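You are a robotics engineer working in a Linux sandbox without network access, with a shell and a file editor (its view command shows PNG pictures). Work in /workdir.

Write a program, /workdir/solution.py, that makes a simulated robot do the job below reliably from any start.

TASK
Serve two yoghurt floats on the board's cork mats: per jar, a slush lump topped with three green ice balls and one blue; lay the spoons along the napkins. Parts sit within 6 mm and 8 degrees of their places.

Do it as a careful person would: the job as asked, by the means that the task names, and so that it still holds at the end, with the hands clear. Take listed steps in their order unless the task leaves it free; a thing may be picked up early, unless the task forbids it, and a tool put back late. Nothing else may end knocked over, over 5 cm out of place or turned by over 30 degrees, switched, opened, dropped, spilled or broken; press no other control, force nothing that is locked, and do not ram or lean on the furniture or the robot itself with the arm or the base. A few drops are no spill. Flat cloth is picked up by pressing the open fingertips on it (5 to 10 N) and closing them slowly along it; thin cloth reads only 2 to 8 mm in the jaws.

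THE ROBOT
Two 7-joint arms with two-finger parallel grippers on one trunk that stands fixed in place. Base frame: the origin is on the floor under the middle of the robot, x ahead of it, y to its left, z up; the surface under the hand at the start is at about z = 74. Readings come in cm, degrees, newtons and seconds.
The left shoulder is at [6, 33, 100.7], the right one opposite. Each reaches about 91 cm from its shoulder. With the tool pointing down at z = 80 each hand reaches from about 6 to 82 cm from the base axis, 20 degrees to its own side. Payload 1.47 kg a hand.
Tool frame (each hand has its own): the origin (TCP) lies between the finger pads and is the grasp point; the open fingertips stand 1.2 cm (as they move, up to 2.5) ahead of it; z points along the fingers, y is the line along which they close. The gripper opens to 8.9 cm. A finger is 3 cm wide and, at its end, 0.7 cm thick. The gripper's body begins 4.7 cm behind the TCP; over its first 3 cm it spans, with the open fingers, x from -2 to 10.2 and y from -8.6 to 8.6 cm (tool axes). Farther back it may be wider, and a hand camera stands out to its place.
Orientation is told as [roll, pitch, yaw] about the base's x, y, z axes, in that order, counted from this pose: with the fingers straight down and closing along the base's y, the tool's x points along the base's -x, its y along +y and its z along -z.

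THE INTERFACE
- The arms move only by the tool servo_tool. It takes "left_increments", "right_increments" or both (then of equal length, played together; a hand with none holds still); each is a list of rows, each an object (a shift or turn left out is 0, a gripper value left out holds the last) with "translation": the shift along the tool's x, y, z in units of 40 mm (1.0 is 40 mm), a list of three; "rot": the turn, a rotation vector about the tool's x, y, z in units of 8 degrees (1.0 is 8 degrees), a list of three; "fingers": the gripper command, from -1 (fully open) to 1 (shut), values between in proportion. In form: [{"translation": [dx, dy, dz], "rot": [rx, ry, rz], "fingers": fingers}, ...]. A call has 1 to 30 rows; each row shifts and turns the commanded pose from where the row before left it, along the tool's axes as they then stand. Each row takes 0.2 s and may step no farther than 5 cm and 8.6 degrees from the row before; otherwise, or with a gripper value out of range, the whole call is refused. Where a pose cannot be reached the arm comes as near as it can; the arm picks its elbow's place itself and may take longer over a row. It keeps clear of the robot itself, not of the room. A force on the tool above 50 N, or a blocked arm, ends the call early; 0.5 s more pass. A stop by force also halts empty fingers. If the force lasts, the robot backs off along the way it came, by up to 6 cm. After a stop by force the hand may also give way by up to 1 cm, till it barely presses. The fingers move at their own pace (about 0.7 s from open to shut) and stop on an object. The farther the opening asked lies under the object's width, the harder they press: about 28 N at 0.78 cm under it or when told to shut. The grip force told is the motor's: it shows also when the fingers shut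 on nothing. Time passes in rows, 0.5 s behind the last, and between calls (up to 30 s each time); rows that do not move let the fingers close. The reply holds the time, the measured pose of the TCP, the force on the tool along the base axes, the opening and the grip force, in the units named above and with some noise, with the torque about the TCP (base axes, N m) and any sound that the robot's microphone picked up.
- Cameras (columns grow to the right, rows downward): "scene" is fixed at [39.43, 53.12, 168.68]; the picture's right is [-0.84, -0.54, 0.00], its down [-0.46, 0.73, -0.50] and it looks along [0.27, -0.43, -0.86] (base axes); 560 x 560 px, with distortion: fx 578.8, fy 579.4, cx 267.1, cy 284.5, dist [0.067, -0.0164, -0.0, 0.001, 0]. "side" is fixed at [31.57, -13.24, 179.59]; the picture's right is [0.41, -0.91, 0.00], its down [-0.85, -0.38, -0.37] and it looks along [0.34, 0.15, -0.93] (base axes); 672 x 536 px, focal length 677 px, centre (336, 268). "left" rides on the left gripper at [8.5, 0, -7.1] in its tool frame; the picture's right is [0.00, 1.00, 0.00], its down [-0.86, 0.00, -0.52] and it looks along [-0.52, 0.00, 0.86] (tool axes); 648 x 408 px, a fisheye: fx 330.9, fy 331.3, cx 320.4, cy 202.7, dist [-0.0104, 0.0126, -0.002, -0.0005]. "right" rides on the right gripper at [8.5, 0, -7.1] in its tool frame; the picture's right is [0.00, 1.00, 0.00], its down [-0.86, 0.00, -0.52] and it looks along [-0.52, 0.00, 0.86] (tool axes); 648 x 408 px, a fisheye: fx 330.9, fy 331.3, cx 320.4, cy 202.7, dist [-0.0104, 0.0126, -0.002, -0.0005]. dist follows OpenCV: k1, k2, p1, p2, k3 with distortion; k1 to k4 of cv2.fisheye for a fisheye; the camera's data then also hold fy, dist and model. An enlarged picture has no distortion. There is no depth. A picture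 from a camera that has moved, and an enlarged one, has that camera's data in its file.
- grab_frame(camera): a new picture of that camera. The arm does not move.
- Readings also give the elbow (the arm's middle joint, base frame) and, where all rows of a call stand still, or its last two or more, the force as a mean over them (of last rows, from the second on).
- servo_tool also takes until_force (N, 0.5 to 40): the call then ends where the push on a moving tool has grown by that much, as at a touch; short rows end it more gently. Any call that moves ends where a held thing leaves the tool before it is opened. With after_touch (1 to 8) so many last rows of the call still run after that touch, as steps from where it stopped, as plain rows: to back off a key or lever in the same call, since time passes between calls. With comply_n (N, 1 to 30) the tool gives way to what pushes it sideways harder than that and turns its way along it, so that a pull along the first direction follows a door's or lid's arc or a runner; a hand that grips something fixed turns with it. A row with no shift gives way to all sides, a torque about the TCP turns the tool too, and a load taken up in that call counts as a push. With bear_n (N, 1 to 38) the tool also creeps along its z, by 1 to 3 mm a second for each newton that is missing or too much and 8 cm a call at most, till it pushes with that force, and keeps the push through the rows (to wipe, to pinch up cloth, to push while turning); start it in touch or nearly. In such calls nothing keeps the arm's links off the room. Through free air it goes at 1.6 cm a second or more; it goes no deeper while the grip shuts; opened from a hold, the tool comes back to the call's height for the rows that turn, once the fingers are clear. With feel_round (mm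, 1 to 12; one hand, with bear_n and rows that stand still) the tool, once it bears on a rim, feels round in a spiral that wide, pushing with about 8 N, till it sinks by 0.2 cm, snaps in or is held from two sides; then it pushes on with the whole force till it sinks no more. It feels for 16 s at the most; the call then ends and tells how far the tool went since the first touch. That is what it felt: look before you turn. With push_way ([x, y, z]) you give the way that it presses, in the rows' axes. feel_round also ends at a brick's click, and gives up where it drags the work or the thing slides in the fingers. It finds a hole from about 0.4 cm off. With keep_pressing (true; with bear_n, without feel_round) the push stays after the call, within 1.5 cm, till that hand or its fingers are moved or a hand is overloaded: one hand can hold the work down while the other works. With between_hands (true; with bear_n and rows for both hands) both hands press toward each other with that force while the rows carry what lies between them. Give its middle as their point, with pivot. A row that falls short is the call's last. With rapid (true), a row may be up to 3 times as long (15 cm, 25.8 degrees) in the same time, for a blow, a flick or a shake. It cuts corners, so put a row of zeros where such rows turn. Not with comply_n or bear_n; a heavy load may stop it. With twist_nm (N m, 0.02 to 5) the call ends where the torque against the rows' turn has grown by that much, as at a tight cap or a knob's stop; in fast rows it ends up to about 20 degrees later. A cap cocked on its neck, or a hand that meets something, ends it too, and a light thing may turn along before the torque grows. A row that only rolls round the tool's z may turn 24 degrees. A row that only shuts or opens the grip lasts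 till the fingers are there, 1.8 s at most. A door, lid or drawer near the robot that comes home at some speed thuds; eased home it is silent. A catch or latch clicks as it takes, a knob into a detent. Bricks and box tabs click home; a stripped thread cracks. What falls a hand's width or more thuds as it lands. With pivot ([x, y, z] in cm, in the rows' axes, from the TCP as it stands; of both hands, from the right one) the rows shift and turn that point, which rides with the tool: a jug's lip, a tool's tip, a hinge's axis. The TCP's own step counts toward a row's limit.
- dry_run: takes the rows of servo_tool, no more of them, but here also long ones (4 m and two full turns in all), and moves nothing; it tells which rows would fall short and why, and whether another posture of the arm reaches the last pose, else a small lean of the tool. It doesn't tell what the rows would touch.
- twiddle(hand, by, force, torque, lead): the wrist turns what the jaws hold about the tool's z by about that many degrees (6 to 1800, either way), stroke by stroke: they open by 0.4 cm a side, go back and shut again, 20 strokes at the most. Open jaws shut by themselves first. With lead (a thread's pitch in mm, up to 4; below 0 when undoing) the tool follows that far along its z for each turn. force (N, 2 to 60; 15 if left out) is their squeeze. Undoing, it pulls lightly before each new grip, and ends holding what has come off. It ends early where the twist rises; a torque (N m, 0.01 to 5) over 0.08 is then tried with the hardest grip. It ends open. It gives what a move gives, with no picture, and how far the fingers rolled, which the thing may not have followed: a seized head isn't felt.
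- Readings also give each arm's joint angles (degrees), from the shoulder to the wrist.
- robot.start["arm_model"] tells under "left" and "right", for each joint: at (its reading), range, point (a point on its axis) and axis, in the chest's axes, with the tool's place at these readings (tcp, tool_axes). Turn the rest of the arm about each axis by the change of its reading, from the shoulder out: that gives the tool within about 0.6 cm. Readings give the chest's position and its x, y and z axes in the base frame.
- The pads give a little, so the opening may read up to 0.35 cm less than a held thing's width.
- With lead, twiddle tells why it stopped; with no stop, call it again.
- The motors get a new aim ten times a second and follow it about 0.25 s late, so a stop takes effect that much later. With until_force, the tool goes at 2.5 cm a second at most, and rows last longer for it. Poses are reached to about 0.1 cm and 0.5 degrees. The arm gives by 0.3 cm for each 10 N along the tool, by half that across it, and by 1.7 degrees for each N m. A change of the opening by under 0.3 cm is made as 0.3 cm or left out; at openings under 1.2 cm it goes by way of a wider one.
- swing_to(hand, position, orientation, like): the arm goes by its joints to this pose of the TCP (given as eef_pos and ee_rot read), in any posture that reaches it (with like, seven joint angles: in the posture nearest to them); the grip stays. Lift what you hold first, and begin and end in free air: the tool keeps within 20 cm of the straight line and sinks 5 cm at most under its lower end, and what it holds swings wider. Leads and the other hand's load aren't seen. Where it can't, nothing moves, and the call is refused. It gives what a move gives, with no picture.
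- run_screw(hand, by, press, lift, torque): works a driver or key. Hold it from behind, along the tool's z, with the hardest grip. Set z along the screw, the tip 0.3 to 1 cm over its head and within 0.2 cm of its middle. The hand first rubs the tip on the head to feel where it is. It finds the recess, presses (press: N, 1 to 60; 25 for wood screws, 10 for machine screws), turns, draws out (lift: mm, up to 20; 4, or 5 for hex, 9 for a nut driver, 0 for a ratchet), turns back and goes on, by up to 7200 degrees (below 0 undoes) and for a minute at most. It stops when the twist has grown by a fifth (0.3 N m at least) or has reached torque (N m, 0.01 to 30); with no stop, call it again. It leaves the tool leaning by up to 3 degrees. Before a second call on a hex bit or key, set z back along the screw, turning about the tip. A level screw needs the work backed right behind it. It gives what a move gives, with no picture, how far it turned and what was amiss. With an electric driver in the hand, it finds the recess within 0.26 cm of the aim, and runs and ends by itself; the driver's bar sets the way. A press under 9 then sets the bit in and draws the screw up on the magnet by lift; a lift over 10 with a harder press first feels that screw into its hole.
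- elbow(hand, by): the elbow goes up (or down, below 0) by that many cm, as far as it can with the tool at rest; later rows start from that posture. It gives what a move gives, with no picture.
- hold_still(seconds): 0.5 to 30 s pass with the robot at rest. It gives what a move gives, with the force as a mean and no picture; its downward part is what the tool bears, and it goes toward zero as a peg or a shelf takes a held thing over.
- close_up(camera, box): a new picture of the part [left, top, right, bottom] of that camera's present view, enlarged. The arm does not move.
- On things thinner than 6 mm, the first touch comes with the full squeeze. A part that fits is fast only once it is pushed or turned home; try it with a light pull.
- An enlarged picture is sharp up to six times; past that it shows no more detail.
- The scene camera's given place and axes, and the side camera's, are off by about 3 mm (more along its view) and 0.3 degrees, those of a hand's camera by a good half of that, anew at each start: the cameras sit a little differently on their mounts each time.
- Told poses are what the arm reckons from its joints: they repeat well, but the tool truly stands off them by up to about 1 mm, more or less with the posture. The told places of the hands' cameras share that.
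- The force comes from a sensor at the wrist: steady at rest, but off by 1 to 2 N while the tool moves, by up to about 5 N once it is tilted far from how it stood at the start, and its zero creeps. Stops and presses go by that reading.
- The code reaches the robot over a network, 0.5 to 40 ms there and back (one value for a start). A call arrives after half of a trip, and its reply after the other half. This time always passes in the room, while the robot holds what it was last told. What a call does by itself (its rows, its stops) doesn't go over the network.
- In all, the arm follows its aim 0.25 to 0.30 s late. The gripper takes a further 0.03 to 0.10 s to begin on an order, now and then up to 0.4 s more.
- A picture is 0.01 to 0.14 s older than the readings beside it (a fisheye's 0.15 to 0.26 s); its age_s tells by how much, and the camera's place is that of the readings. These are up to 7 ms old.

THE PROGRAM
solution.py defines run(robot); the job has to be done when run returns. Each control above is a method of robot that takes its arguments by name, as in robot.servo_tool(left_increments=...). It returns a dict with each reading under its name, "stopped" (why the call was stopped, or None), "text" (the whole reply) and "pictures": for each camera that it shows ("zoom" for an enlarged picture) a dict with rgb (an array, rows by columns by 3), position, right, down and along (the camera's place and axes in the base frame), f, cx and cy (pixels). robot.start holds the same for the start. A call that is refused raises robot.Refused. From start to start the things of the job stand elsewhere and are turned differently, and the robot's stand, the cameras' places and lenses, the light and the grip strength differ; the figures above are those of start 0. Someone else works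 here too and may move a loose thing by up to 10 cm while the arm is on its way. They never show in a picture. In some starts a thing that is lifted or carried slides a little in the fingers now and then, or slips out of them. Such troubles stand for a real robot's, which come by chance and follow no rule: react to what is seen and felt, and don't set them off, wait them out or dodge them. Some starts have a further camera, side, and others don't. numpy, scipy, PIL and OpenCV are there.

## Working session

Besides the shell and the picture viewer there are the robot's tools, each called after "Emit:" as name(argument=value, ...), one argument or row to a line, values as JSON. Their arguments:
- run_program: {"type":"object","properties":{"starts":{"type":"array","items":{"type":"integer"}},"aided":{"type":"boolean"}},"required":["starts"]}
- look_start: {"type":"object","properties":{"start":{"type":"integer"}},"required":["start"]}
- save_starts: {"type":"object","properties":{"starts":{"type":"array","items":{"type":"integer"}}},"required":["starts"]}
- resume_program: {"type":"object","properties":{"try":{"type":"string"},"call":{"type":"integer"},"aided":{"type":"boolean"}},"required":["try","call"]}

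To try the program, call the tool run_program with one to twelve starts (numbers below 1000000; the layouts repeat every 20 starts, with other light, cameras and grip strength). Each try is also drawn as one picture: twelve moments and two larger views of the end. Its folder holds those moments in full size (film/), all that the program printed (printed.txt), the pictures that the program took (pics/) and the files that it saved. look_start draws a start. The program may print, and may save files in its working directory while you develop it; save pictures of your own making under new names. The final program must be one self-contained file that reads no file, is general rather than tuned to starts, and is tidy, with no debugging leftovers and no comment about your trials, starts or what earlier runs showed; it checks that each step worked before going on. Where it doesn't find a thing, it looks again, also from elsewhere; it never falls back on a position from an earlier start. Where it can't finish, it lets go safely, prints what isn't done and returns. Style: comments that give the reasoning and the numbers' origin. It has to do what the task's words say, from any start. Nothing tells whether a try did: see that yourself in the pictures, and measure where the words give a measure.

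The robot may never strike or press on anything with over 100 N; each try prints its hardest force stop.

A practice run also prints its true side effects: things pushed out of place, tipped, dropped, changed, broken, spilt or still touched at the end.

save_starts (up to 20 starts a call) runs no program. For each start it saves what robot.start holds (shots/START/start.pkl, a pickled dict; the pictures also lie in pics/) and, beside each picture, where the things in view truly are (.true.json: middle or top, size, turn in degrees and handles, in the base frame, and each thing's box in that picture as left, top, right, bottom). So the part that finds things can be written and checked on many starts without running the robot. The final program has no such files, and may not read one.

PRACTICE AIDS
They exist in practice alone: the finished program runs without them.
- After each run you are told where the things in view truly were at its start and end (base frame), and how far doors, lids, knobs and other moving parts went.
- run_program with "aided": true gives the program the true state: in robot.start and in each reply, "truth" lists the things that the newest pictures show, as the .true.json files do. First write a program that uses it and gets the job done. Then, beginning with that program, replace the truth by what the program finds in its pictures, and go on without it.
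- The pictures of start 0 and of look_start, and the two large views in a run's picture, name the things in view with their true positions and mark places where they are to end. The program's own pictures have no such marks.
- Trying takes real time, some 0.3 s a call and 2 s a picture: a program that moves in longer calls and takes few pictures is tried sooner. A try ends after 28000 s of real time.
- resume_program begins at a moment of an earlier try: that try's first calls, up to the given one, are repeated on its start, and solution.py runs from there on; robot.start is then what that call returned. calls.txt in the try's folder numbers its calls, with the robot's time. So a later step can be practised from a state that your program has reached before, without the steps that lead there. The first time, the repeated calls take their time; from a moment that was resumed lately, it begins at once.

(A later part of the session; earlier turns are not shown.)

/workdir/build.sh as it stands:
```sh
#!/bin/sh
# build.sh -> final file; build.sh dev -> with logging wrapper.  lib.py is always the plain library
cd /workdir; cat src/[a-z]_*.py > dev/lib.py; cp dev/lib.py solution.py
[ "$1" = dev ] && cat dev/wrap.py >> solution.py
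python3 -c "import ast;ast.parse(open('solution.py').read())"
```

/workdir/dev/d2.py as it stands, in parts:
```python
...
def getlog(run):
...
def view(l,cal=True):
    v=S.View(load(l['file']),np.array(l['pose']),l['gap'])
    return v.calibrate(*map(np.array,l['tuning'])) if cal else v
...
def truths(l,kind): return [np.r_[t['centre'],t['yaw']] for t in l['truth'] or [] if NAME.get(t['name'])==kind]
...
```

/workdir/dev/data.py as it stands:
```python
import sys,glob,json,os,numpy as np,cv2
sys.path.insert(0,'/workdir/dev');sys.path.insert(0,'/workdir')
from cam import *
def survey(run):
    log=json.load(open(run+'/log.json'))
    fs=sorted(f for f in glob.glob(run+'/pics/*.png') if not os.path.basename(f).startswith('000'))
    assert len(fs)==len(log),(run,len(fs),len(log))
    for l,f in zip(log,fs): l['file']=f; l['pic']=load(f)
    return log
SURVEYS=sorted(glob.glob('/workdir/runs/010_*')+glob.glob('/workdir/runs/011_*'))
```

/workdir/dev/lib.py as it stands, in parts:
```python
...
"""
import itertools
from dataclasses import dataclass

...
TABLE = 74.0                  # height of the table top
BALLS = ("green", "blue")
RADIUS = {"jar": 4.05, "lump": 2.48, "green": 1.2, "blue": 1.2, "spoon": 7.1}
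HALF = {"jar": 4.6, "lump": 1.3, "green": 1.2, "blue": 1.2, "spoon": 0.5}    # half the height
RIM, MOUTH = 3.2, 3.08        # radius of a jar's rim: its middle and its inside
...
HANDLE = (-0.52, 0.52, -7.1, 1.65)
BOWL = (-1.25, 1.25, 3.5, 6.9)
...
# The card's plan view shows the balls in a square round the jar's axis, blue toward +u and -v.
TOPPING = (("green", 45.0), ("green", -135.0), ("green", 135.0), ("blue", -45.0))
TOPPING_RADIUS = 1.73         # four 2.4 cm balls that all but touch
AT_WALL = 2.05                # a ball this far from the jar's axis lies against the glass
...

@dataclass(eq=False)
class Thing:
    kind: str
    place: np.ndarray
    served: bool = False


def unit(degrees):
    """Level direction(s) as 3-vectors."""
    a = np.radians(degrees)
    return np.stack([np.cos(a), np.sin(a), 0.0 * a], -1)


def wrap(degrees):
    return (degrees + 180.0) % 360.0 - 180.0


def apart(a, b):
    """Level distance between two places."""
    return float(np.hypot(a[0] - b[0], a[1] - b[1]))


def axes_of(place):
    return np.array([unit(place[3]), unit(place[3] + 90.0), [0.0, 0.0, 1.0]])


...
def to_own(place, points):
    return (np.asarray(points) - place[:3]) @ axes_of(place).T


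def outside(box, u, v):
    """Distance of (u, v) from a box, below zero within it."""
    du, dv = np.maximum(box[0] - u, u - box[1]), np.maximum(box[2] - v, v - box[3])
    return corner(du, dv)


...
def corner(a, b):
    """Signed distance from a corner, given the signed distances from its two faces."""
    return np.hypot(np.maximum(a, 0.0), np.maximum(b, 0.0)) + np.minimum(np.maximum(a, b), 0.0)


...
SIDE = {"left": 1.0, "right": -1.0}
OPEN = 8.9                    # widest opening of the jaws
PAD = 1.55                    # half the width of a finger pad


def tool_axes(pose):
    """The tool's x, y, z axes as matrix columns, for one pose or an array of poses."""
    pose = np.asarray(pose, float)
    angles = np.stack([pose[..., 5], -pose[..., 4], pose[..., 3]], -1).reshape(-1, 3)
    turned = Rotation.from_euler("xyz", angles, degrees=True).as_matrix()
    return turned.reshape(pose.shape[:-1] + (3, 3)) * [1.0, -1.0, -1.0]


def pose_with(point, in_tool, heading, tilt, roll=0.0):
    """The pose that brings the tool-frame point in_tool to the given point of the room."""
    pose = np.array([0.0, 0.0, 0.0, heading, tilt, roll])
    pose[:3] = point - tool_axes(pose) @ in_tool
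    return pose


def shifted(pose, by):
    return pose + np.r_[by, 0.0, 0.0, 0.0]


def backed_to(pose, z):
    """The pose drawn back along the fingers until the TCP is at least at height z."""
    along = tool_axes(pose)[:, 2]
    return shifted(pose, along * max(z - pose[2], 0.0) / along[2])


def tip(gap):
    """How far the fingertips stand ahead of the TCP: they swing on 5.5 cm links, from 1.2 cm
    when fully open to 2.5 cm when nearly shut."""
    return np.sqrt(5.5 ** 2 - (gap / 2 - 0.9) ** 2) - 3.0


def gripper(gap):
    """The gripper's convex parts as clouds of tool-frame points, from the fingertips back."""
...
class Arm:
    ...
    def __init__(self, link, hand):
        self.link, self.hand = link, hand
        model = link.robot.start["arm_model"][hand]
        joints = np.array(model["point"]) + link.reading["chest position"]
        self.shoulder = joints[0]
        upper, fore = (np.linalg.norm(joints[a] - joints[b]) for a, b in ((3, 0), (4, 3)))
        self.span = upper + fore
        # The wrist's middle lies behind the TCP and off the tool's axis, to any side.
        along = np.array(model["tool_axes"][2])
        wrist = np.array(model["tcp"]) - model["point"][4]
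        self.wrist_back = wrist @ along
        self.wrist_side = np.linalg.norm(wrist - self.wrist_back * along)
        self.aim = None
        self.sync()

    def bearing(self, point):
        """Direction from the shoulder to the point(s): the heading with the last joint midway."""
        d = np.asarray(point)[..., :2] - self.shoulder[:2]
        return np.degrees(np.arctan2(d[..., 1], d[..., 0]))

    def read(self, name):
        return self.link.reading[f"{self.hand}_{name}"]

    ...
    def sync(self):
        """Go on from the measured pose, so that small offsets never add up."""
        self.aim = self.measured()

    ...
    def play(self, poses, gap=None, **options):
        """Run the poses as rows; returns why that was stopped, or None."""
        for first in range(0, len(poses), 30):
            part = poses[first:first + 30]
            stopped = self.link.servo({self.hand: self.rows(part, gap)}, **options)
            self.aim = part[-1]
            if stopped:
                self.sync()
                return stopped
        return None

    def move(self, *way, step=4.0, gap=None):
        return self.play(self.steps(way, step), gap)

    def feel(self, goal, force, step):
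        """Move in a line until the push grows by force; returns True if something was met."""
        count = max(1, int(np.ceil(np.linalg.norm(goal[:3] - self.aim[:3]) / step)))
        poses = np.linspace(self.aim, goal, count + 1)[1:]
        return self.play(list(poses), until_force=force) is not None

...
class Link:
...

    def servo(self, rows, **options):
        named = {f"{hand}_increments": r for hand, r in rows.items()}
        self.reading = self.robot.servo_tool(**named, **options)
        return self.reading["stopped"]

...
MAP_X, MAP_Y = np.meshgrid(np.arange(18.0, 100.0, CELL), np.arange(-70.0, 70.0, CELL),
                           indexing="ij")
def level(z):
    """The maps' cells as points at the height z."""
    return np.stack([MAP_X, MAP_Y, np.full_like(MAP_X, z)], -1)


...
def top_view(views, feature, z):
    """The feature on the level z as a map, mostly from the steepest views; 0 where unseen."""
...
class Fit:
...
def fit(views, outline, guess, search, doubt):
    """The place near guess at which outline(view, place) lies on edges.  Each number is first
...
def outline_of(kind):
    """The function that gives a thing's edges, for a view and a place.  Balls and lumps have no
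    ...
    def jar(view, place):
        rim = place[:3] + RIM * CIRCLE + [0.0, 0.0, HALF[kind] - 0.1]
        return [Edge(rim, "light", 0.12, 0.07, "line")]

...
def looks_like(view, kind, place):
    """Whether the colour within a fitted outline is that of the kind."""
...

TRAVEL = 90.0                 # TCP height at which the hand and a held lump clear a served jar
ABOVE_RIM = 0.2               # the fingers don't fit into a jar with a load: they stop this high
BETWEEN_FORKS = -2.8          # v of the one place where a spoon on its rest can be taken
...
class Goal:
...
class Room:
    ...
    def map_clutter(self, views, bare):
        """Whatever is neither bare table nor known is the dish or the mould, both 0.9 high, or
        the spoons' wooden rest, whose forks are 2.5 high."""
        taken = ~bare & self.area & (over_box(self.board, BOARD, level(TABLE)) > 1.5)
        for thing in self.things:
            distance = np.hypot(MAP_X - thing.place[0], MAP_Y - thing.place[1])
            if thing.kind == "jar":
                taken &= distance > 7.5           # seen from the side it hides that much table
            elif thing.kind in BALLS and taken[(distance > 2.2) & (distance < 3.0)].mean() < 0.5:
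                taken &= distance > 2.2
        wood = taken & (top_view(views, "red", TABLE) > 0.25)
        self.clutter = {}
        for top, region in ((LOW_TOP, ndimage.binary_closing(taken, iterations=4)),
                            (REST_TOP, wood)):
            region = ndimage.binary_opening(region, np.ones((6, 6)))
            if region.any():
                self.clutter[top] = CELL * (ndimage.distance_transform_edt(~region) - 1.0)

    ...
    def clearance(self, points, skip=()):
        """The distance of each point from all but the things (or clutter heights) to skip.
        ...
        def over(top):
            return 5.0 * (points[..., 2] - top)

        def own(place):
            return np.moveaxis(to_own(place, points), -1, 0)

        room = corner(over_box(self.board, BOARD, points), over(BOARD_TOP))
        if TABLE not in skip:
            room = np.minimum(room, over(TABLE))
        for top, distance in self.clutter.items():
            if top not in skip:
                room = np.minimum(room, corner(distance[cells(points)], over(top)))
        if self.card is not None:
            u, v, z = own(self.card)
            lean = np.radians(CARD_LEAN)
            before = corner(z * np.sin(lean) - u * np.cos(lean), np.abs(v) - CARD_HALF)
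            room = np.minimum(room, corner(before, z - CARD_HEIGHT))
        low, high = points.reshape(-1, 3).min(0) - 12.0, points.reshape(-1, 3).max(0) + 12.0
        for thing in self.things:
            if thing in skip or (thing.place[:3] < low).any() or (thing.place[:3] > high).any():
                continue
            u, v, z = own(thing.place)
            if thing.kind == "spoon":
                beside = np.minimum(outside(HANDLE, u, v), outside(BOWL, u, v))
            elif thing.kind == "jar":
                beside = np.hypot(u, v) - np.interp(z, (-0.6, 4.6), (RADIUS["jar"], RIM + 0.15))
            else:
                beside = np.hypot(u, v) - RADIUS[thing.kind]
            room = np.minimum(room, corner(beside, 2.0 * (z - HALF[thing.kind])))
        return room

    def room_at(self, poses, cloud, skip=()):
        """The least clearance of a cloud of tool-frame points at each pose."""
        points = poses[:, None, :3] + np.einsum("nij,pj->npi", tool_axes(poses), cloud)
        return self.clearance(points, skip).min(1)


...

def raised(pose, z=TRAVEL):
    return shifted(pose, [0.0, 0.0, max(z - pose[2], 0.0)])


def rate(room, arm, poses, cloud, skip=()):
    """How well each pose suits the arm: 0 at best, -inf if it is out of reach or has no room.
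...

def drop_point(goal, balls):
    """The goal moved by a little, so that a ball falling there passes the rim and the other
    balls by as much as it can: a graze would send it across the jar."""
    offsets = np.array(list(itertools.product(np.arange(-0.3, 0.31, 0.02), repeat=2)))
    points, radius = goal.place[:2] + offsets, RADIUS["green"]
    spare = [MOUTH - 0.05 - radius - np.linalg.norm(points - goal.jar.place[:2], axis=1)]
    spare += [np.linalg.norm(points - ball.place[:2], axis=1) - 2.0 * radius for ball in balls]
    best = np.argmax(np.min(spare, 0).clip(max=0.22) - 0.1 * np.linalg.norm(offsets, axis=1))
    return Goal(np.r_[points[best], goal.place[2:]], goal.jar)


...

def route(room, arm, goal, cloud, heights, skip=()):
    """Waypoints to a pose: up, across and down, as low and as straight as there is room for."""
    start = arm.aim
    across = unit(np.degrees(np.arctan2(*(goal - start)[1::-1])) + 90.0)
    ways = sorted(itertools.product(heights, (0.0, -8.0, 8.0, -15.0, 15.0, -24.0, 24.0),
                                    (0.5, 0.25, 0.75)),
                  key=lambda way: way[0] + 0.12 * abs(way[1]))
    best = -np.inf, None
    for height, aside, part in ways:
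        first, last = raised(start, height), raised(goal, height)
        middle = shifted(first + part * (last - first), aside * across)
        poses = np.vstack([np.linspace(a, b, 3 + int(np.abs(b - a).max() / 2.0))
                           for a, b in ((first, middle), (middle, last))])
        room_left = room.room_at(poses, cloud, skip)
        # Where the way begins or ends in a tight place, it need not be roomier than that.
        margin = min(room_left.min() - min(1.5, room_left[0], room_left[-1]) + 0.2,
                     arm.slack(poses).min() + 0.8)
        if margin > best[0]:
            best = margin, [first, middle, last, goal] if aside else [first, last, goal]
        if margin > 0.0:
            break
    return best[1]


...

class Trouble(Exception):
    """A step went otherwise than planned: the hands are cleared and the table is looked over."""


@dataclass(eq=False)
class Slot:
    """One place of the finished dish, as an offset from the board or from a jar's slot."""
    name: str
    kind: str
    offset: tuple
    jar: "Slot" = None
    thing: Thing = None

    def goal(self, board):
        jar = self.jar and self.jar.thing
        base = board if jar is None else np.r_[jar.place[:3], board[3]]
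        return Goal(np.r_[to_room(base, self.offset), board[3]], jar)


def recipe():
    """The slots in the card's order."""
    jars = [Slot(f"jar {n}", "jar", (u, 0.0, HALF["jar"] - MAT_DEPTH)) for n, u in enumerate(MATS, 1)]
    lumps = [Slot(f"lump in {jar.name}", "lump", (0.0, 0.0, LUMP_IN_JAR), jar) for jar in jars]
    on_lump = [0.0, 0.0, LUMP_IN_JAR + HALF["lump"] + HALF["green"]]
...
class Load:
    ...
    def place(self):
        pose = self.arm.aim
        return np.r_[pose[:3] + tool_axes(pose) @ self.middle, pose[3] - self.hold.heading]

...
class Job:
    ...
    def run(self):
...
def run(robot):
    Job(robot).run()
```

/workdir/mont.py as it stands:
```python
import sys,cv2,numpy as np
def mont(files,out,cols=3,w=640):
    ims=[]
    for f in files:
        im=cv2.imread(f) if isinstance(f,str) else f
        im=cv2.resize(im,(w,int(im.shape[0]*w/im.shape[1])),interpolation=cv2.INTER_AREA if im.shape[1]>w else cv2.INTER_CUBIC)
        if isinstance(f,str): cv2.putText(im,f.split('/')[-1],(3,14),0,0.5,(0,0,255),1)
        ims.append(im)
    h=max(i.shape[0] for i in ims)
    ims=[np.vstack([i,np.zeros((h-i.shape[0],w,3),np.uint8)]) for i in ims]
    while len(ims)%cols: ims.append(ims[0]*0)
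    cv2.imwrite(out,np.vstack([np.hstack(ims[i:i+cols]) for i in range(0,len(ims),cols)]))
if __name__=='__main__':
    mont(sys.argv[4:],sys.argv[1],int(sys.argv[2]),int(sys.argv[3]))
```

```bash
cd /workdir/dev && python3 drops.py $(ls ../runs/01[3-6]_start*/notes.txt | xargs -n1 dirname) 2>&1 | cut -c1-170
```

```text
/016_start0 29 tilt8 h3.3 r1.49 nb [] rnb [] land [-0.01 -0.01] moved [] lumpr 1.56
/016_start0 34 tilt16 h3.3 r1.65 nb [3.57] rnb [1.92] land [-0.02  0.09] moved [0.] lumpr 1.59
/016_start0 40 tilt8 h3.2 r1.69 nb [2.52 2.69] rnb [2.06 1.84] land [-0.01  0.01] moved [0. 0.] lumpr 1.62
/016_start0 44 tilt16 h3.4 r1.78 nb [2.56 2.69 3.48] rnb [2.06 1.84 1.7 ] land [-0.64 -0.6 ] moved [0.57 0.36 0.1 ] lumpr 1.86
/016_start0 52 tilt8 h3.2 r1.59 nb [] rnb [] land [-0.03  0.02] moved [] lumpr 1.45
/016_start0 57 tilt8 h3.2 r1.64 nb [3.63] rnb [1.98] land [0.09 0.01] moved [0.] lumpr 1.78
/016_start0 61 tilt8 h3.1 r1.65 nb [2.49 2.59] rnb [1.98 1.72] land [-0.04  0.05] moved [0. 0.] lumpr 1.67
/016_start0 65 tilt8 h3.2 r2.06 nb [2.45 2.97 3.69] rnb [1.98 1.72 1.63] land [ 0.12 -0.74] moved [0.45 0.67 0.36] lumpr 2.07
/016_start1 29 tilt8 h3.2 r1.62 nb [] rnb [] land [-0.14 -0.04] moved [] lumpr 1.49
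/016_start1 34 tilt8 h3.1 r1.62 nb [3.68] rnb [2.06] land [-0.05  0.03] moved [0.] lumpr 1.76
/016_start1 39 tilt8 h3.3 r1.69 nb [2.6  2.64] rnb [2.06 1.92] land [-0.56  0.01] moved [0.  0.1] lumpr 1.77
/016_start1 44 tilt0 h3.0 r1.68 nb [2.43 2.6  3.52] rnb [2.05 1.94 1.84] land [0.02 0.01] moved [0. 0. 0.] lumpr 1.66
/016_start1 50 tilt-0 h3.0 r1.78 nb [] rnb [] land [ 0.   -0.13] moved [] lumpr 1.91
/016_start1 55 tilt0 h3.0 r1.49 nb [3.49] rnb [2.] land [-0.06  0.03] moved [0.] lumpr 1.42
/016_start1 60 tilt-0 h3.1 r1.84 nb [2.56 2.77] rnb [1.92 2.  ] land [-0.26  0.68] moved [0.1  1.94] lumpr 1.84
/016_start1 69 tilt-0 h3.0 r1.35 nb [2.3  2.37 3.05] rnb [1.7  1.84 1.98] land [-0.03 -0.17] moved [0.28 0.3  0.41] lumpr 1.35
/016_start2 29 tilt16 h3.5 r1.59 nb [] rnb [] land [-0.04 -0.03] moved [] lumpr 1.59
/016_start2 34 tilt24 h3.6 r1.69 nb [3.67] rnb [1.98] land [-0.   -0.07] moved [0.] lumpr 1.69
/016_start2 38 tilt24 h3.6 r1.87 nb [2.5  2.55] rnb [1.98 1.63] land [-0.1  -0.52] moved [0.28 2.9 ] lumpr 1.87
/016_start2 46 tilt16 h3.5 r1.80 nb [2.32 2.43 3.73] rnb [2.01 1.98 1.66] land [0.57 1.22] moved [0.36 1.   1.22] lumpr 1.80
/016_start2 53 tilt0 h2.9 r1.72 nb [] rnb [] land [0.02 0.  ] moved [] lumpr 1.79
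/016_start2 58 tilt-0 h2.9 r1.67 nb [3.65] rnb [1.98] land [ 0.03 -0.02] moved [0.] lumpr 1.60
/016_start2 64 tilt0 h2.8 r1.63 nb [2.51 2.61] rnb [1.98 1.98] land [0. 0.] moved [0. 0.] lumpr 1.77
/016_start2 68 tilt0 h3.1 r1.60 nb [2.3  2.78 3.21] rnb [1.63 1.98 1.98] land [-0.93 -0.19] moved [0.4  0.64 0.36] lumpr 1.44
/016_start4 29 tilt0 h3.0 r1.56 nb [] rnb [] land [-0.02  0.01] moved [] lumpr 1.64
/016_start4 34 tilt-0 h2.9 r1.67 nb [3.65] rnb [1.98] land [-0.04  0.03] moved [0.] lumpr 1.67
/016_start4 39 tilt0 h3.0 r1.82 nb [2.53 2.75] rnb [1.98 1.98] land [-0.21 -0.68] moved [0.22 0.28] lumpr 1.68
/016_start4 46 tilt0 h3.0 r1.67 nb [2.3  2.76 3.43] rnb [1.91 1.91 1.77] land [ 0.   -0.12] moved [0. 0. 0.] lumpr 1.81
/016_start4 50 tilt8 h3.2 r1.51 nb [] rnb [] land [0.03 0.07] moved [] lumpr 1.72
/016_start4 62 tilt8 h2.9 r1.61 nb [3.1] rnb [1.49] land [-0.01 -0.04] moved [0.] lumpr 1.40
/016_start4 74 tilt8 h3.0 r1.80 nb [2.38 2.49] rnb [1.49 1.56] land [-0.6  -0.55] moved [2.35 0.76] lumpr 1.88
/016_start4 86 tilt8 h3.3 r1.92 nb [0.85 1.57 3.24] rnb [1.58 2.06 2.02] land [ 0.71 -0.04] moved [1.02 0.14 1.63] lumpr 1.80
```

```bash
cd /workdir && grep -n -B7 -A3 "TROUBLE" runs/016_start2/notes.txt | cut -c1-200 | tail -50
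```

```text
143-[72 t810] rim [-0.03 -0.01] 0.97 1.0
144-[72 t810] stock [-0.01  0.12] [-1.26 -1.23] [1.23 1.25] [ 1.26 -1.47] [-1.26  1.22] off 0.12 0.08 0.04 0.29 0.04
145-[72 t810] plan spoon 1 right [ 75.34 -28.43  76.1  268.6 ] (-2.8, 90.0, 0.0, 0.0) 90.0 0.0 -11.06
146-[74 t830] took [ 75.3  -28.51  76.1  268.6 ] [ 2.81 -0.    2.07] 1.08 27.9
147-[74 t846] down True [ 0.07  0.02  0.02 -0.2   0.1  -0.  ]
148-[74 t846] release [35.26  3.02 76.59 -0.2   0.1  -0.  ] 1.08 28.4 [-0.1  0.2  0.6]
149-[74 t849] plan spoon 1 left [ 38.07   3.01  74.52 -90.2 ] (-2.8, 90.0, 24.0, 0.0) 90.0 24.0 -2.2
150:TROUBLE the spoon is not where it was
151-[76 t862] clear 4.99 8.88 
152-[84 t893] survey [ 65.2    1.74  75.7  181.81] [2, 2, 6, 2, 2]
153-[84 t893] plan spoon 1 right [ 75.52 -23.37  76.1  269.  ] (-2.8, 90.0, 0.0, 0.0) 90.0 0.0 -10.95
--
157-[86 t938] plan spoon 1 left [ 38.01  -5.95  74.52 -89.9 ] (-2.8, 90.0, 24.0, 0.0) 90.0 24.0 -2.17
158-[88 t958] took [ 38.04  -5.95  74.5  -89.86] [ 2.49 -0.    3.93] 1.13 28.6
159-[89 t965] board [ 0.21 -0.04  0.   -0.49] 1.0 0.2
160-[89 t974] down True [ 0.01  0.05  0.02 -0.31  0.    0.1 ]
161-[89 t974] release [ 68.09   5.65  78.79 -88.5   24.     0.1 ] 1.08 28.0 [-0.1  0.4 -0.3]
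162-[90 t981] board [ 0.15  0.05  0.01 -0.2 ] 1.0 0.47 0.0
163-[90 t981] check spoon 1 [ 0.08 -0.16 -0.   -0.08] 0.08
164:TROUBLE no spoon can be reached
165-[90 t981] clear 8.88 8.88 
166-[98 t1011] survey [ 65.19   1.73  75.71 181.82] [2, 2, 6, 2, 2]
167:TROUBLE no spoon can be reached
168-[98 t1011] clear 8.88 8.88 
169-[106 t1043] survey [ 65.19   1.74  75.7  181.83] [2, 2, 6, 2, 2]
170:TROUBLE no spoon can be reached
171-[106 t1043] clear 8.88 8.88 
172-[114 t1074] survey [ 65.19   1.73  75.71 181.85] [2, 2, 6, 2, 2]
173:TROUBLE no spoon can be reached
174-[114 t1074] clear 8.88 8.88 
175-[122 t1107] survey [ 65.2    1.76  75.7  181.83] [2, 2, 6, 2, 2]
176:TROUBLE no spoon can be reached
177-[122 t1107] clear 8.88 8.88 
```

```bash
cd /workdir/dev && cat > t.py <<'E'
from d2 import *
log=getlog('016_start2')
ims=[]
for i in (73,74,75):
    l=log[i];print(i,l['hand'],np.array(l['pose']),l['gap'],truths(l,'spoon'))
    v=view(l);g=np.array([38.07,3.01,74.52,-90.2])
    if i>73:
        f=S.fit([v],S.outline_of('spoon'),g,(.6,.6,0,5),(1,1,.5,10));print(f,S.looks_like(v,'spoon',f.place))
    ims.append(np.asarray(v.picture['rgb'])[...,::-1])
cv2.imwrite('/tmp/a.png',np.hstack(ims[1:]))
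E
python3 t.py
```

```text
73 right [ 72.5  -28.38  83.31  -1.5   -0.1   -0.  ] 4.97 [array([ 75.5, -23.3,  76.1, -91. ]), array([ 75.3, -28.5,  76.1, -91. ])]
74 left [34.18  3.02 90.2  -0.2  23.8  -0.  ] 8.88 [array([ 75.5, -23.3,  76.1, -91. ]), array([ 38.1,   3. ,  74.5, -90. ])]
Fit(place=array([ 38.06,   3.03,  74.51, -90.29]), agree=np.float64(0.9538461538461539), weakest=np.float64(0.8), cover=np.float64(1.0)) True
75 left [34.28  3.04 82.12 -0.7  23.8  -0.1 ] 4.99 [array([ 75.5, -23.3,  76.1, -91. ]), array([ 34.9,   9.1,  74.5, -88. ])]
Fit(place=array([ 38.11,   3.04,  74.52, -89.88]), agree=np.float64(0.0), weakest=np.float64(0.0), cover=np.float64(1.0)) False
```

View /tmp/a.png

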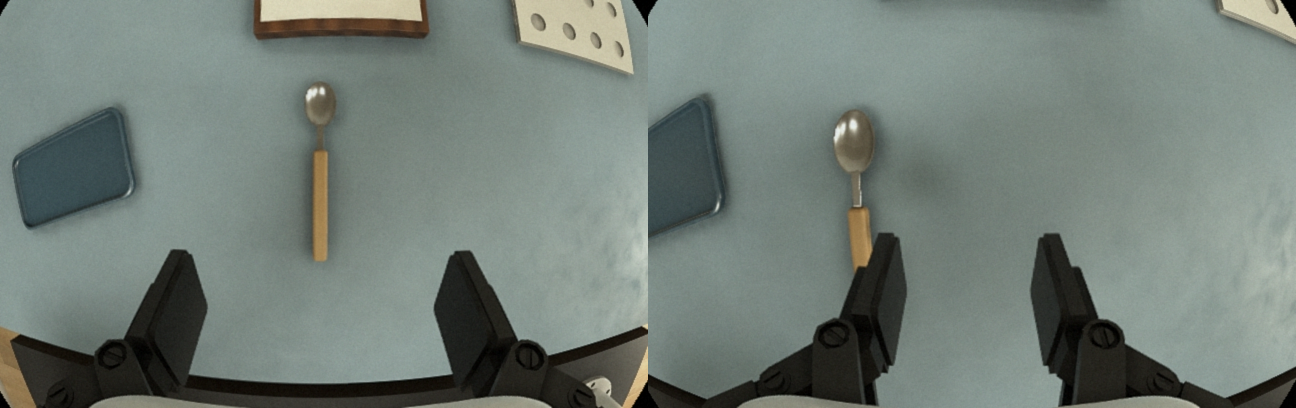

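```bash
cd /workdir && cp -r src src_016 && python3 - <<'E'
import re
def sub(f,a,b,n=1):
    s=open(f).read();assert s.count(a)>=1,(f,a);open(f,'w').write(s.replace(a,b) if n==0 else s.replace(a,b,n))
A,B,E_,F='src/a_head.py','src/b_arm.py','src/e_plan.py','src/f_job.py'
sub(A,'''TOPPING = (("green", 45.0), ("green", -135.0), ("green", 135.0), ("blue", -45.0))
''','''# Given are each ball's direction from the axis, and where it waits till the last one is in.
TOPPING = (("green", 135.0, 135.0), ("green", 45.0, 51.0), ("green", 225.0, 219.0),
           ("blue", -45.0, -45.0))
''')
sub(A,'''@dataclass(eq=False)
class Thing:
    kind: str
    place: np.ndarray
    served: bool = False
''','''class Trouble(Exception):
    """A step went otherwise than planned: the hands are cleared and the table is looked over."""


class OutOfReach(Trouble):
    """A move fell short, with the arm stretched out or a joint at its end."""


@dataclass(eq=False)
class Thing:
    kind: str
    place: np.ndarray
    served: bool = False

    def beside(self, points):
        """Level distance of points from the thing."""
        u, v, z = np.moveaxis(to_own(self.place, points), -1, 0)
        if self.kind == "spoon":
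            return np.minimum(outside(HANDLE, u, v), outside(BOWL, u, v))
        if self.kind == "jar":    # it narrows from its belly to its rim
            return np.hypot(u, v) - np.interp(z, (-0.6, HALF["jar"]), (RADIUS["jar"], RIM + 0.15))
        return np.hypot(u, v) - RADIUS[self.kind]
''')
sub(F,'''class Trouble(Exception):
    """A step went otherwise than planned: the hands are cleared and the table is looked over."""


''','')
sub(A,'''def axes_of(place):''','''def direction(start, points):
    """Level direction from a place to the point(s)."""
    d = np.asarray(points)[..., :2] - start[:2]
    return np.degrees(np.arctan2(d[..., 1], d[..., 0]))


def axes_of(place):''')
# arms
sub(B,'''        d = np.asarray(point)[..., :2] - self.shoulder[:2]
        return np.degrees(np.arctan2(d[..., 1], d[..., 0]))
''','''        return direction(self.shoulder, point)
''')
sub(B,'''        self.aim = None
        self.sync()
''','''        self.home = np.array([32.0, SIDE[hand] * 48.0, 100.0, 0.0, 0.0, 0.0])
        self.aim = None
        self.sync()
''')
sub(B,'''        for first in range(0, len(poses), 30):
            part = poses[first:first + 30]
            stopped = self.link.servo({self.hand: self.rows(part, gap)}, **options)
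            self.aim = part[-1]
            if stopped:
                self.sync()
                return stopped
        return None
''','''        return self.link.play({self: poses}, gap, **options)
''')
sub(B,'''    def feel(self, goal, force, step):''','''    def rise(self, z):
        """Go straight up to that height, as nearly as the joints allow."""
        for _ in range(12):
            with contextlib.suppress(OutOfReach):
                self.move(raised(self.aim, z), step=2.0)
                return

    def askew(self):
        """Whether the elbow has wandered so far round that the first joint may meet its end."""
        return not -20.0 < self.read("joint angles")[2] < 80.0

    def swing_home(self):
        """Go home by the joints, which brings the elbow back up over the line to the hand."""
        self.link.reading = self.link.robot.swing_to(
            hand=self.hand, position=self.home[:3].tolist(), orientation=[0.0, 0.0, 180.0],
            like=[-45.0, -37.0, 14.0, 143.0, 8.0, 73.0, -38.0])
        self.aim = None
        self.sync()

    def feel(self, goal, force, step):''')
s=open(B).read();i=s.index('    def servo(self, rows, **options):')
s=s[:i]+'''    def play(self, ways, gap=None, **options):
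        """Lead each arm through its poses, all at once; returns why that was stopped, or None."""
        count = max(len(way) for way in ways.values())
        for first in range(0, count, 30):
            parts = {arm: (way + way[-1:] * count)[first:min(first + 30, count)]
                     for arm, way in ways.items()}
            rows = {f"{arm.hand}_increments": arm.rows(part, gap) for arm, part in parts.items()}
            self.reading = self.robot.servo_tool(**rows, **options)
            stopped, short = self.reading["stopped"], "out of reach" in self.reading["text"]
            for arm, part in parts.items():
                arm.aim = part[-1]
                if stopped or short:
                    arm.sync()
            if stopped:
                return stopped
            if short:
                raise OutOfReach("an arm fell short of its aim")
        return None
'''
open(B,'w').write(s)
sub(A,'import itertools\n','import contextlib\nimport itertools\n')
sub(B,'''def backed_to(pose, z):
    """The pose drawn back along the fingers until the TCP is at least at height z."""
    along = tool_axes(pose)[:, 2]
    return shifted(pose, along * max(z - pose[2], 0.0) / along[2])
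''','''def raised(pose, z=TRAVEL):
    return shifted(pose, [0.0, 0.0, max(z - pose[2], 0.0)])
''')
sub(E_,'''def raised(pose, z=TRAVEL):
    return shifted(pose, [0.0, 0.0, max(z - pose[2], 0.0)])


''','')
sub(E_,'''TRAVEL = 90.0                 # TCP height at which the hand and a held lump clear a served jar
''','')
sub(B,'''PAD = 1.55                    # half the width of a finger pad
''','''PAD = 1.55                    # half the width of a finger pad
TRAVEL = 90.0                 # TCP height at which the hand and a held lump clear a served jar
''')
sub(B,'''def pose_with(point, in_tool, heading, tilt, roll=0.0):
    """The pose that brings the tool-frame point in_tool to the given point of the room."""
    pose = np.array([0.0, 0.0, 0.0, heading, tilt, roll])
    pose[:3] = point - tool_axes(pose) @ in_tool
    return pose
''','''def pose_with(point, in_tool, heading, tilt, roll=0.0):
    """The pose(s) with the tool-frame point in_tool at the given point of the room."""
    poses = np.stack(np.broadcast_arrays(0.0, 0.0, 0.0, heading, tilt, roll), -1)
    poses[..., :3] = point - np.einsum("...ij,...j->...i", tool_axes(poses), in_tool)
    return poses


def carried(poses, cloud):
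    """Where a cloud of tool-frame points is at each of the poses."""
    return poses[:, None, :3] + np.einsum("nij,pj->npi", tool_axes(poses), cloud)
''')
# clutter
sub(E_,'''        for thing in self.things:
            distance = np.hypot(MAP_X - thing.place[0], MAP_Y - thing.place[1])
            if thing.kind == "jar":
                taken &= distance > 7.5           # seen from the side it hides that much table
            elif thing.kind in BALLS and taken[(distance > 2.2) & (distance < 3.0)].mean() < 0.5:
                taken &= distance > 2.2
        wood = taken & (top_view(views, "red", TABLE) > 0.25)
''','''        for thing in self.things:
            # Seen from the side, a thing also hides some of the table beside it.
            distance = thing.beside(level(TABLE)) - {"jar": 3.5, "lump": 1.5}.get(thing.kind, 1.0)
            if thing.kind == "jar" or taken[(distance > 0.0) & (distance < 0.8)].mean() < 0.25:
                taken &= distance > 0.0
        wood = taken & (top_view(views, "red", TABLE) > 0.25)
''')
sub(E_,'''        def own(place):
            return np.moveaxis(to_own(place, points), -1, 0)

''','')
sub(E_,'u, v, z = own(self.card)','u, v, z = np.moveaxis(to_own(self.card, points), -1, 0)')
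s=open(E_).read();i=s.index('            u, v, z = own(thing.place)');j=s.index('        return room\n',i)
s=s[:i]+'''            above = points[..., 2] - thing.place[2] - HALF[thing.kind]
            room = np.minimum(room, corner(thing.beside(points), 2.0 * above))
'''+s[j:]
open(E_,'w').write(s)
sub(E_,'''        points = poses[:, None, :3] + np.einsum("nij,pj->npi", tool_axes(poses), cloud)
        return self.clearance(points, skip).min(1)''','''        return self.clearance(carried(poses, cloud), skip).min(1)''')
sub(E_,'across = unit(np.degrees(np.arctan2(*(goal - start)[1::-1])) + 90.0)','across = unit(direction(start, goal) + 90.0)')
s=open(E_).read();i=s.index('def drop_point(');j=s.index('def route(')
s=s[:i]+'''def shifts_within(most, step):
    """A grid of level shifts of at most that length."""
    line = np.arange(-most, most + step / 2, step)
    grid = np.array(list(itertools.product(line, line, [0.0])))
    return grid[np.linalg.norm(grid, axis=1) <= most]


def distances(points, place):
    return np.linalg.norm(points[..., :2] - place[:2], axis=-1)


def drop_point(goal, balls):
    """The goal moved by a little, so that a ball falling there passes the rim and the other
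    balls by as much as it can: a graze would send it across the jar."""
    points, radius = goal.place[:3] + shifts_within(0.6, 0.02), RADIUS["green"]
    spare = [MOUTH - 0.1 - radius - distances(points, goal.jar.place)]
    spare += [distances(points, ball.place) - 2.0 * radius for ball in balls]
    best = np.argmax(np.min(spare, 0).clip(max=0.3) - 0.1 * distances(points, goal.place))
    return Goal(np.r_[points[best], goal.place[3]], goal.jar)


def useful_shifts(jar, targets):
    """Shifts that bring the things in a jar nearer to their targets, as (thing, shift), the best
    first.  Balls go round the axis, all the same way, as far as the glass and the others allow."""
    axis, found = jar.place, []
    turns = [direction(axis, thing.place) - direction(axis, target)
             for thing, target in targets.items()]
    common = direction(np.zeros(2), unit(np.array(turns)).sum(0))
    for (thing, target), most in itertools.product(targets.items(), (0.8, 0.5, 0.3)):
        shifts = shifts_within(most, 0.05)
        points, radius = thing.place[:3] + shifts, apart(target, axis)
        turn = common + wrap(direction(axis, points) - direction(axis, target) - common)
        error = (distances(points, axis) - radius) ** 2 + (radius * np.radians(turn)) ** 2
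        length = np.linalg.norm(shifts, axis=1)
        free = (length > 0.12) & (distances(points, axis) < max(AT_WALL, apart(thing.place, axis)) + 0.03)
        for other, part in itertools.product(targets.keys() - {thing}, (0.5, 1.0)):
            touching = min(2.0 * RADIUS[thing.kind], apart(thing.place, other.place))
            free &= distances(thing.place[:3] + part * shifts, other.place) > touching - 0.01
        gain = (error[length.argmin()] - error) * free
        if gain.max() > 0.03:
            found.append((gain.max(), thing, shifts[gain.argmax()]))
    return [(thing, shift) for _, thing, shift in sorted(found, key=lambda item: -item[0])]


def plan_stroke(arm, jar, thing, others, by):
    """First and last pose of a stroke that shifts a thing within a jar, with the shut fingertips
    resting on its top; None if the fingers don't fit.  A lump is dragged along, while a ball rolls
    and so goes half as far as the fingers."""
    rolls = thing.kind in BALLS
    # Upright fingers can touch with any part of their end, leaning ones with its lowest edge.
    lengthwise = [(0.0, x) for x in (-1.2, -0.6, 0.0, 0.6, 1.2)]
    lengthwise += [(tilt, -PAD * np.sign(tilt)) for tilt in (-16.0, -8.0, 8.0, 16.0, 24.0, 32.0)]
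    crosswise = [(0.0, y) for y in (0.0, -0.3, 0.3)]
    crosswise += [(roll, 0.7 * np.sign(roll)) for roll in (-24.0, -16.0, -8.0, 8.0, 16.0, 24.0)]
    turn, tilt, x, roll, y, back = np.array([
        (turn, *a, *b, back) for turn in np.arange(-135.0, 136.0, 15.0) for a in lengthwise
        for b in crosswise for back in ((0.0,) if rolls else (0.0, 0.5, 1.0))]).T
    heading = arm.bearing(jar.place) + turn
    touch = thing.place[:3] + [0.0, 0.0, HALF[thing.kind]] - rolls * by / 2
    first = pose_with(touch - back[:, None] * unit(heading),
                      np.c_[x, y, np.full_like(x, tip(0.0))], heading, tilt, roll)
    last = shifted(first, by * (2.0 if rolls else 1.0))
    sideways = np.abs(unit(heading + 90.0) @ by)
    cost = (0.2 * np.abs(x) + (tilt ** 2 + 2.0 * roll ** 2) / 400.0 + np.abs(heading - arm.aim[3]) / 180.0
            + back * (0.3 + sideways)             # a drag beside its middle would turn the lump
            + rolls * 2.0 * np.maximum(np.abs(y) + sideways / 2 - 0.4, 0.0))
    slack = np.minimum(arm.slack(first), arm.slack(shifted(last, [0.0, 0.0, 5.0])))
    first, last, cost, slack = (a[slack > 0.0] for a in (first, last, cost, slack))
    cloud = np.vstack([gripper(0.0)[k] for k in (0, 1, 4, 5)])
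    points = np.hstack([carried(first, cloud), carried(last, cloud)])
    inside = points[..., 2] < jar.place[2] + HALF["jar"] + 0.5
    spare = MOUTH - (distances(points, jar.place) * inside).max(1, initial=0.0)
    for ball in others:
        gap = np.linalg.norm(points - ball.place[:3], axis=2).min(1) - RADIUS[ball.kind]
        spare = np.minimum(spare, 2.0 * gap)
    score = 5.0 * np.minimum(spare, 0.45) + 0.5 * np.minimum(slack, 1.5) - cost
    fitting = np.flatnonzero(spare > 0.15)
    if not fitting.size:
        return None
    best = fitting[score[fitting].argmax()]
    return first[best], last[best]


'''+s[j:]
open(E_,'w').write(s)
sub(B,'''    return pose + np.r_[by, 0.0, 0.0, 0.0]''','''    return pose + np.r_[by, 0.0, 0.0, 0.0]''')
E
python3 - <<'E'
import sys;sys.path.insert(0,'/workdir/dev')
import subprocess;subprocess.run('/workdir/build.sh')
import lib as S,numpy as np
for r in (-10,10): print(r,S.tool_axes([0,0,0,0,0,r])[2], S.tool_axes([0,0,0,0,r,0])[2])
E
cat dev/t_plan.py | head -40
```

```text
-10 [-0.          0.17364818 -0.98480775] [-0.17364818 -0.         -0.98480775]
10 [ 0.         -0.17364818 -0.98480775] [ 0.17364818 -0.         -0.98480775]
from t_find import *
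import pickle
class R: pass
def arms_of(s):
    r=R();r.start=pickle.load(open(f'/workdir/shots/{s}/start.pkl','rb'));l=S.Link(r);return [S.Arm(l,h) for h in S.HANDS]
def truth_of(s):
    T={}
    for f in glob.glob(f'/workdir/shots/{s}/pics/*.true.json'):
        d=json.load(open(f));d=d if isinstance(d,list) else d.get('things',d)
        for t in d: T[t['name'],tuple(t['centre'])]=t
    return list(T.values())
def simulate(room,arms):
    b=room.board;out=[];jars=[]
    def do(kind,goal):
        for leg in range(3):
            if not room.loose(kind): out.append(kind[0]+'?');return
            p=S.plan_move(room,arms,room.loose(kind),goal)
            if p is None: out.append(kind[0]+'FAIL');return
            if kind=='spoon' or p.score<-3 or p.goal is not goal: out.append(f"{kind[0]}{p.arm.hand[0].upper()}{p.hold.tilt:.0f}"+(f"r{p.hold.roll:.0f}" if p.hold.roll else '')+(f"v{p.hold.family[0]}h{p.hold.heading:.0f}" if kind=='spoon' else '')+f"({p.score:.0f})"+('' if p.goal is goal else '>>'))
            p.thing.place=p.goal.place.copy()
            if p.goal is goal: p.thing.served=True;return p.thing
    for u in S.MATS: jars.append(do('jar',S.Goal(np.r_[S.to_room(b,[u,0,4.1]),0])))
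    if None in jars: return out
    for j in jars: do('lump',S.Goal(j.place+[0,0,.1,0],j))
    for j in jars:
        for k,a in S.TOPPING: do(k,S.Goal(j.place+np.r_[1.7*S.unit(b[3]+a)+[0,0,2.6],0],j))
    for n in S.NAPKINS: do('spoon',S.Goal(np.r_[S.to_room(b,[n[0]+2,.1,.5]),b[3]]))
    return out
def room_of(vs):
    room=S.Room();bare,room.area=S.bare_table(vs);room.card=S.find_card(vs,room.area);hide_card(vs,room.card)
    room.area&=S.over_box(room.card,(0,99,-21,21),S.level(74))>1
    room.board=S.find_board(vs,room.area)
    room.things=[S.Thing(k,p) for k in ('jar','lump','green','blue','spoon') for p in S.find(vs,k,room.area)]
    room.map_clutter(vs,bare)
    for t in room.things:
        if t.kind!='spoon': t.place=room.resting(t.kind,t.place)
    return room
if __name__=='__main__':
  if sys.argv[1]=='s':
    ims=[]
```

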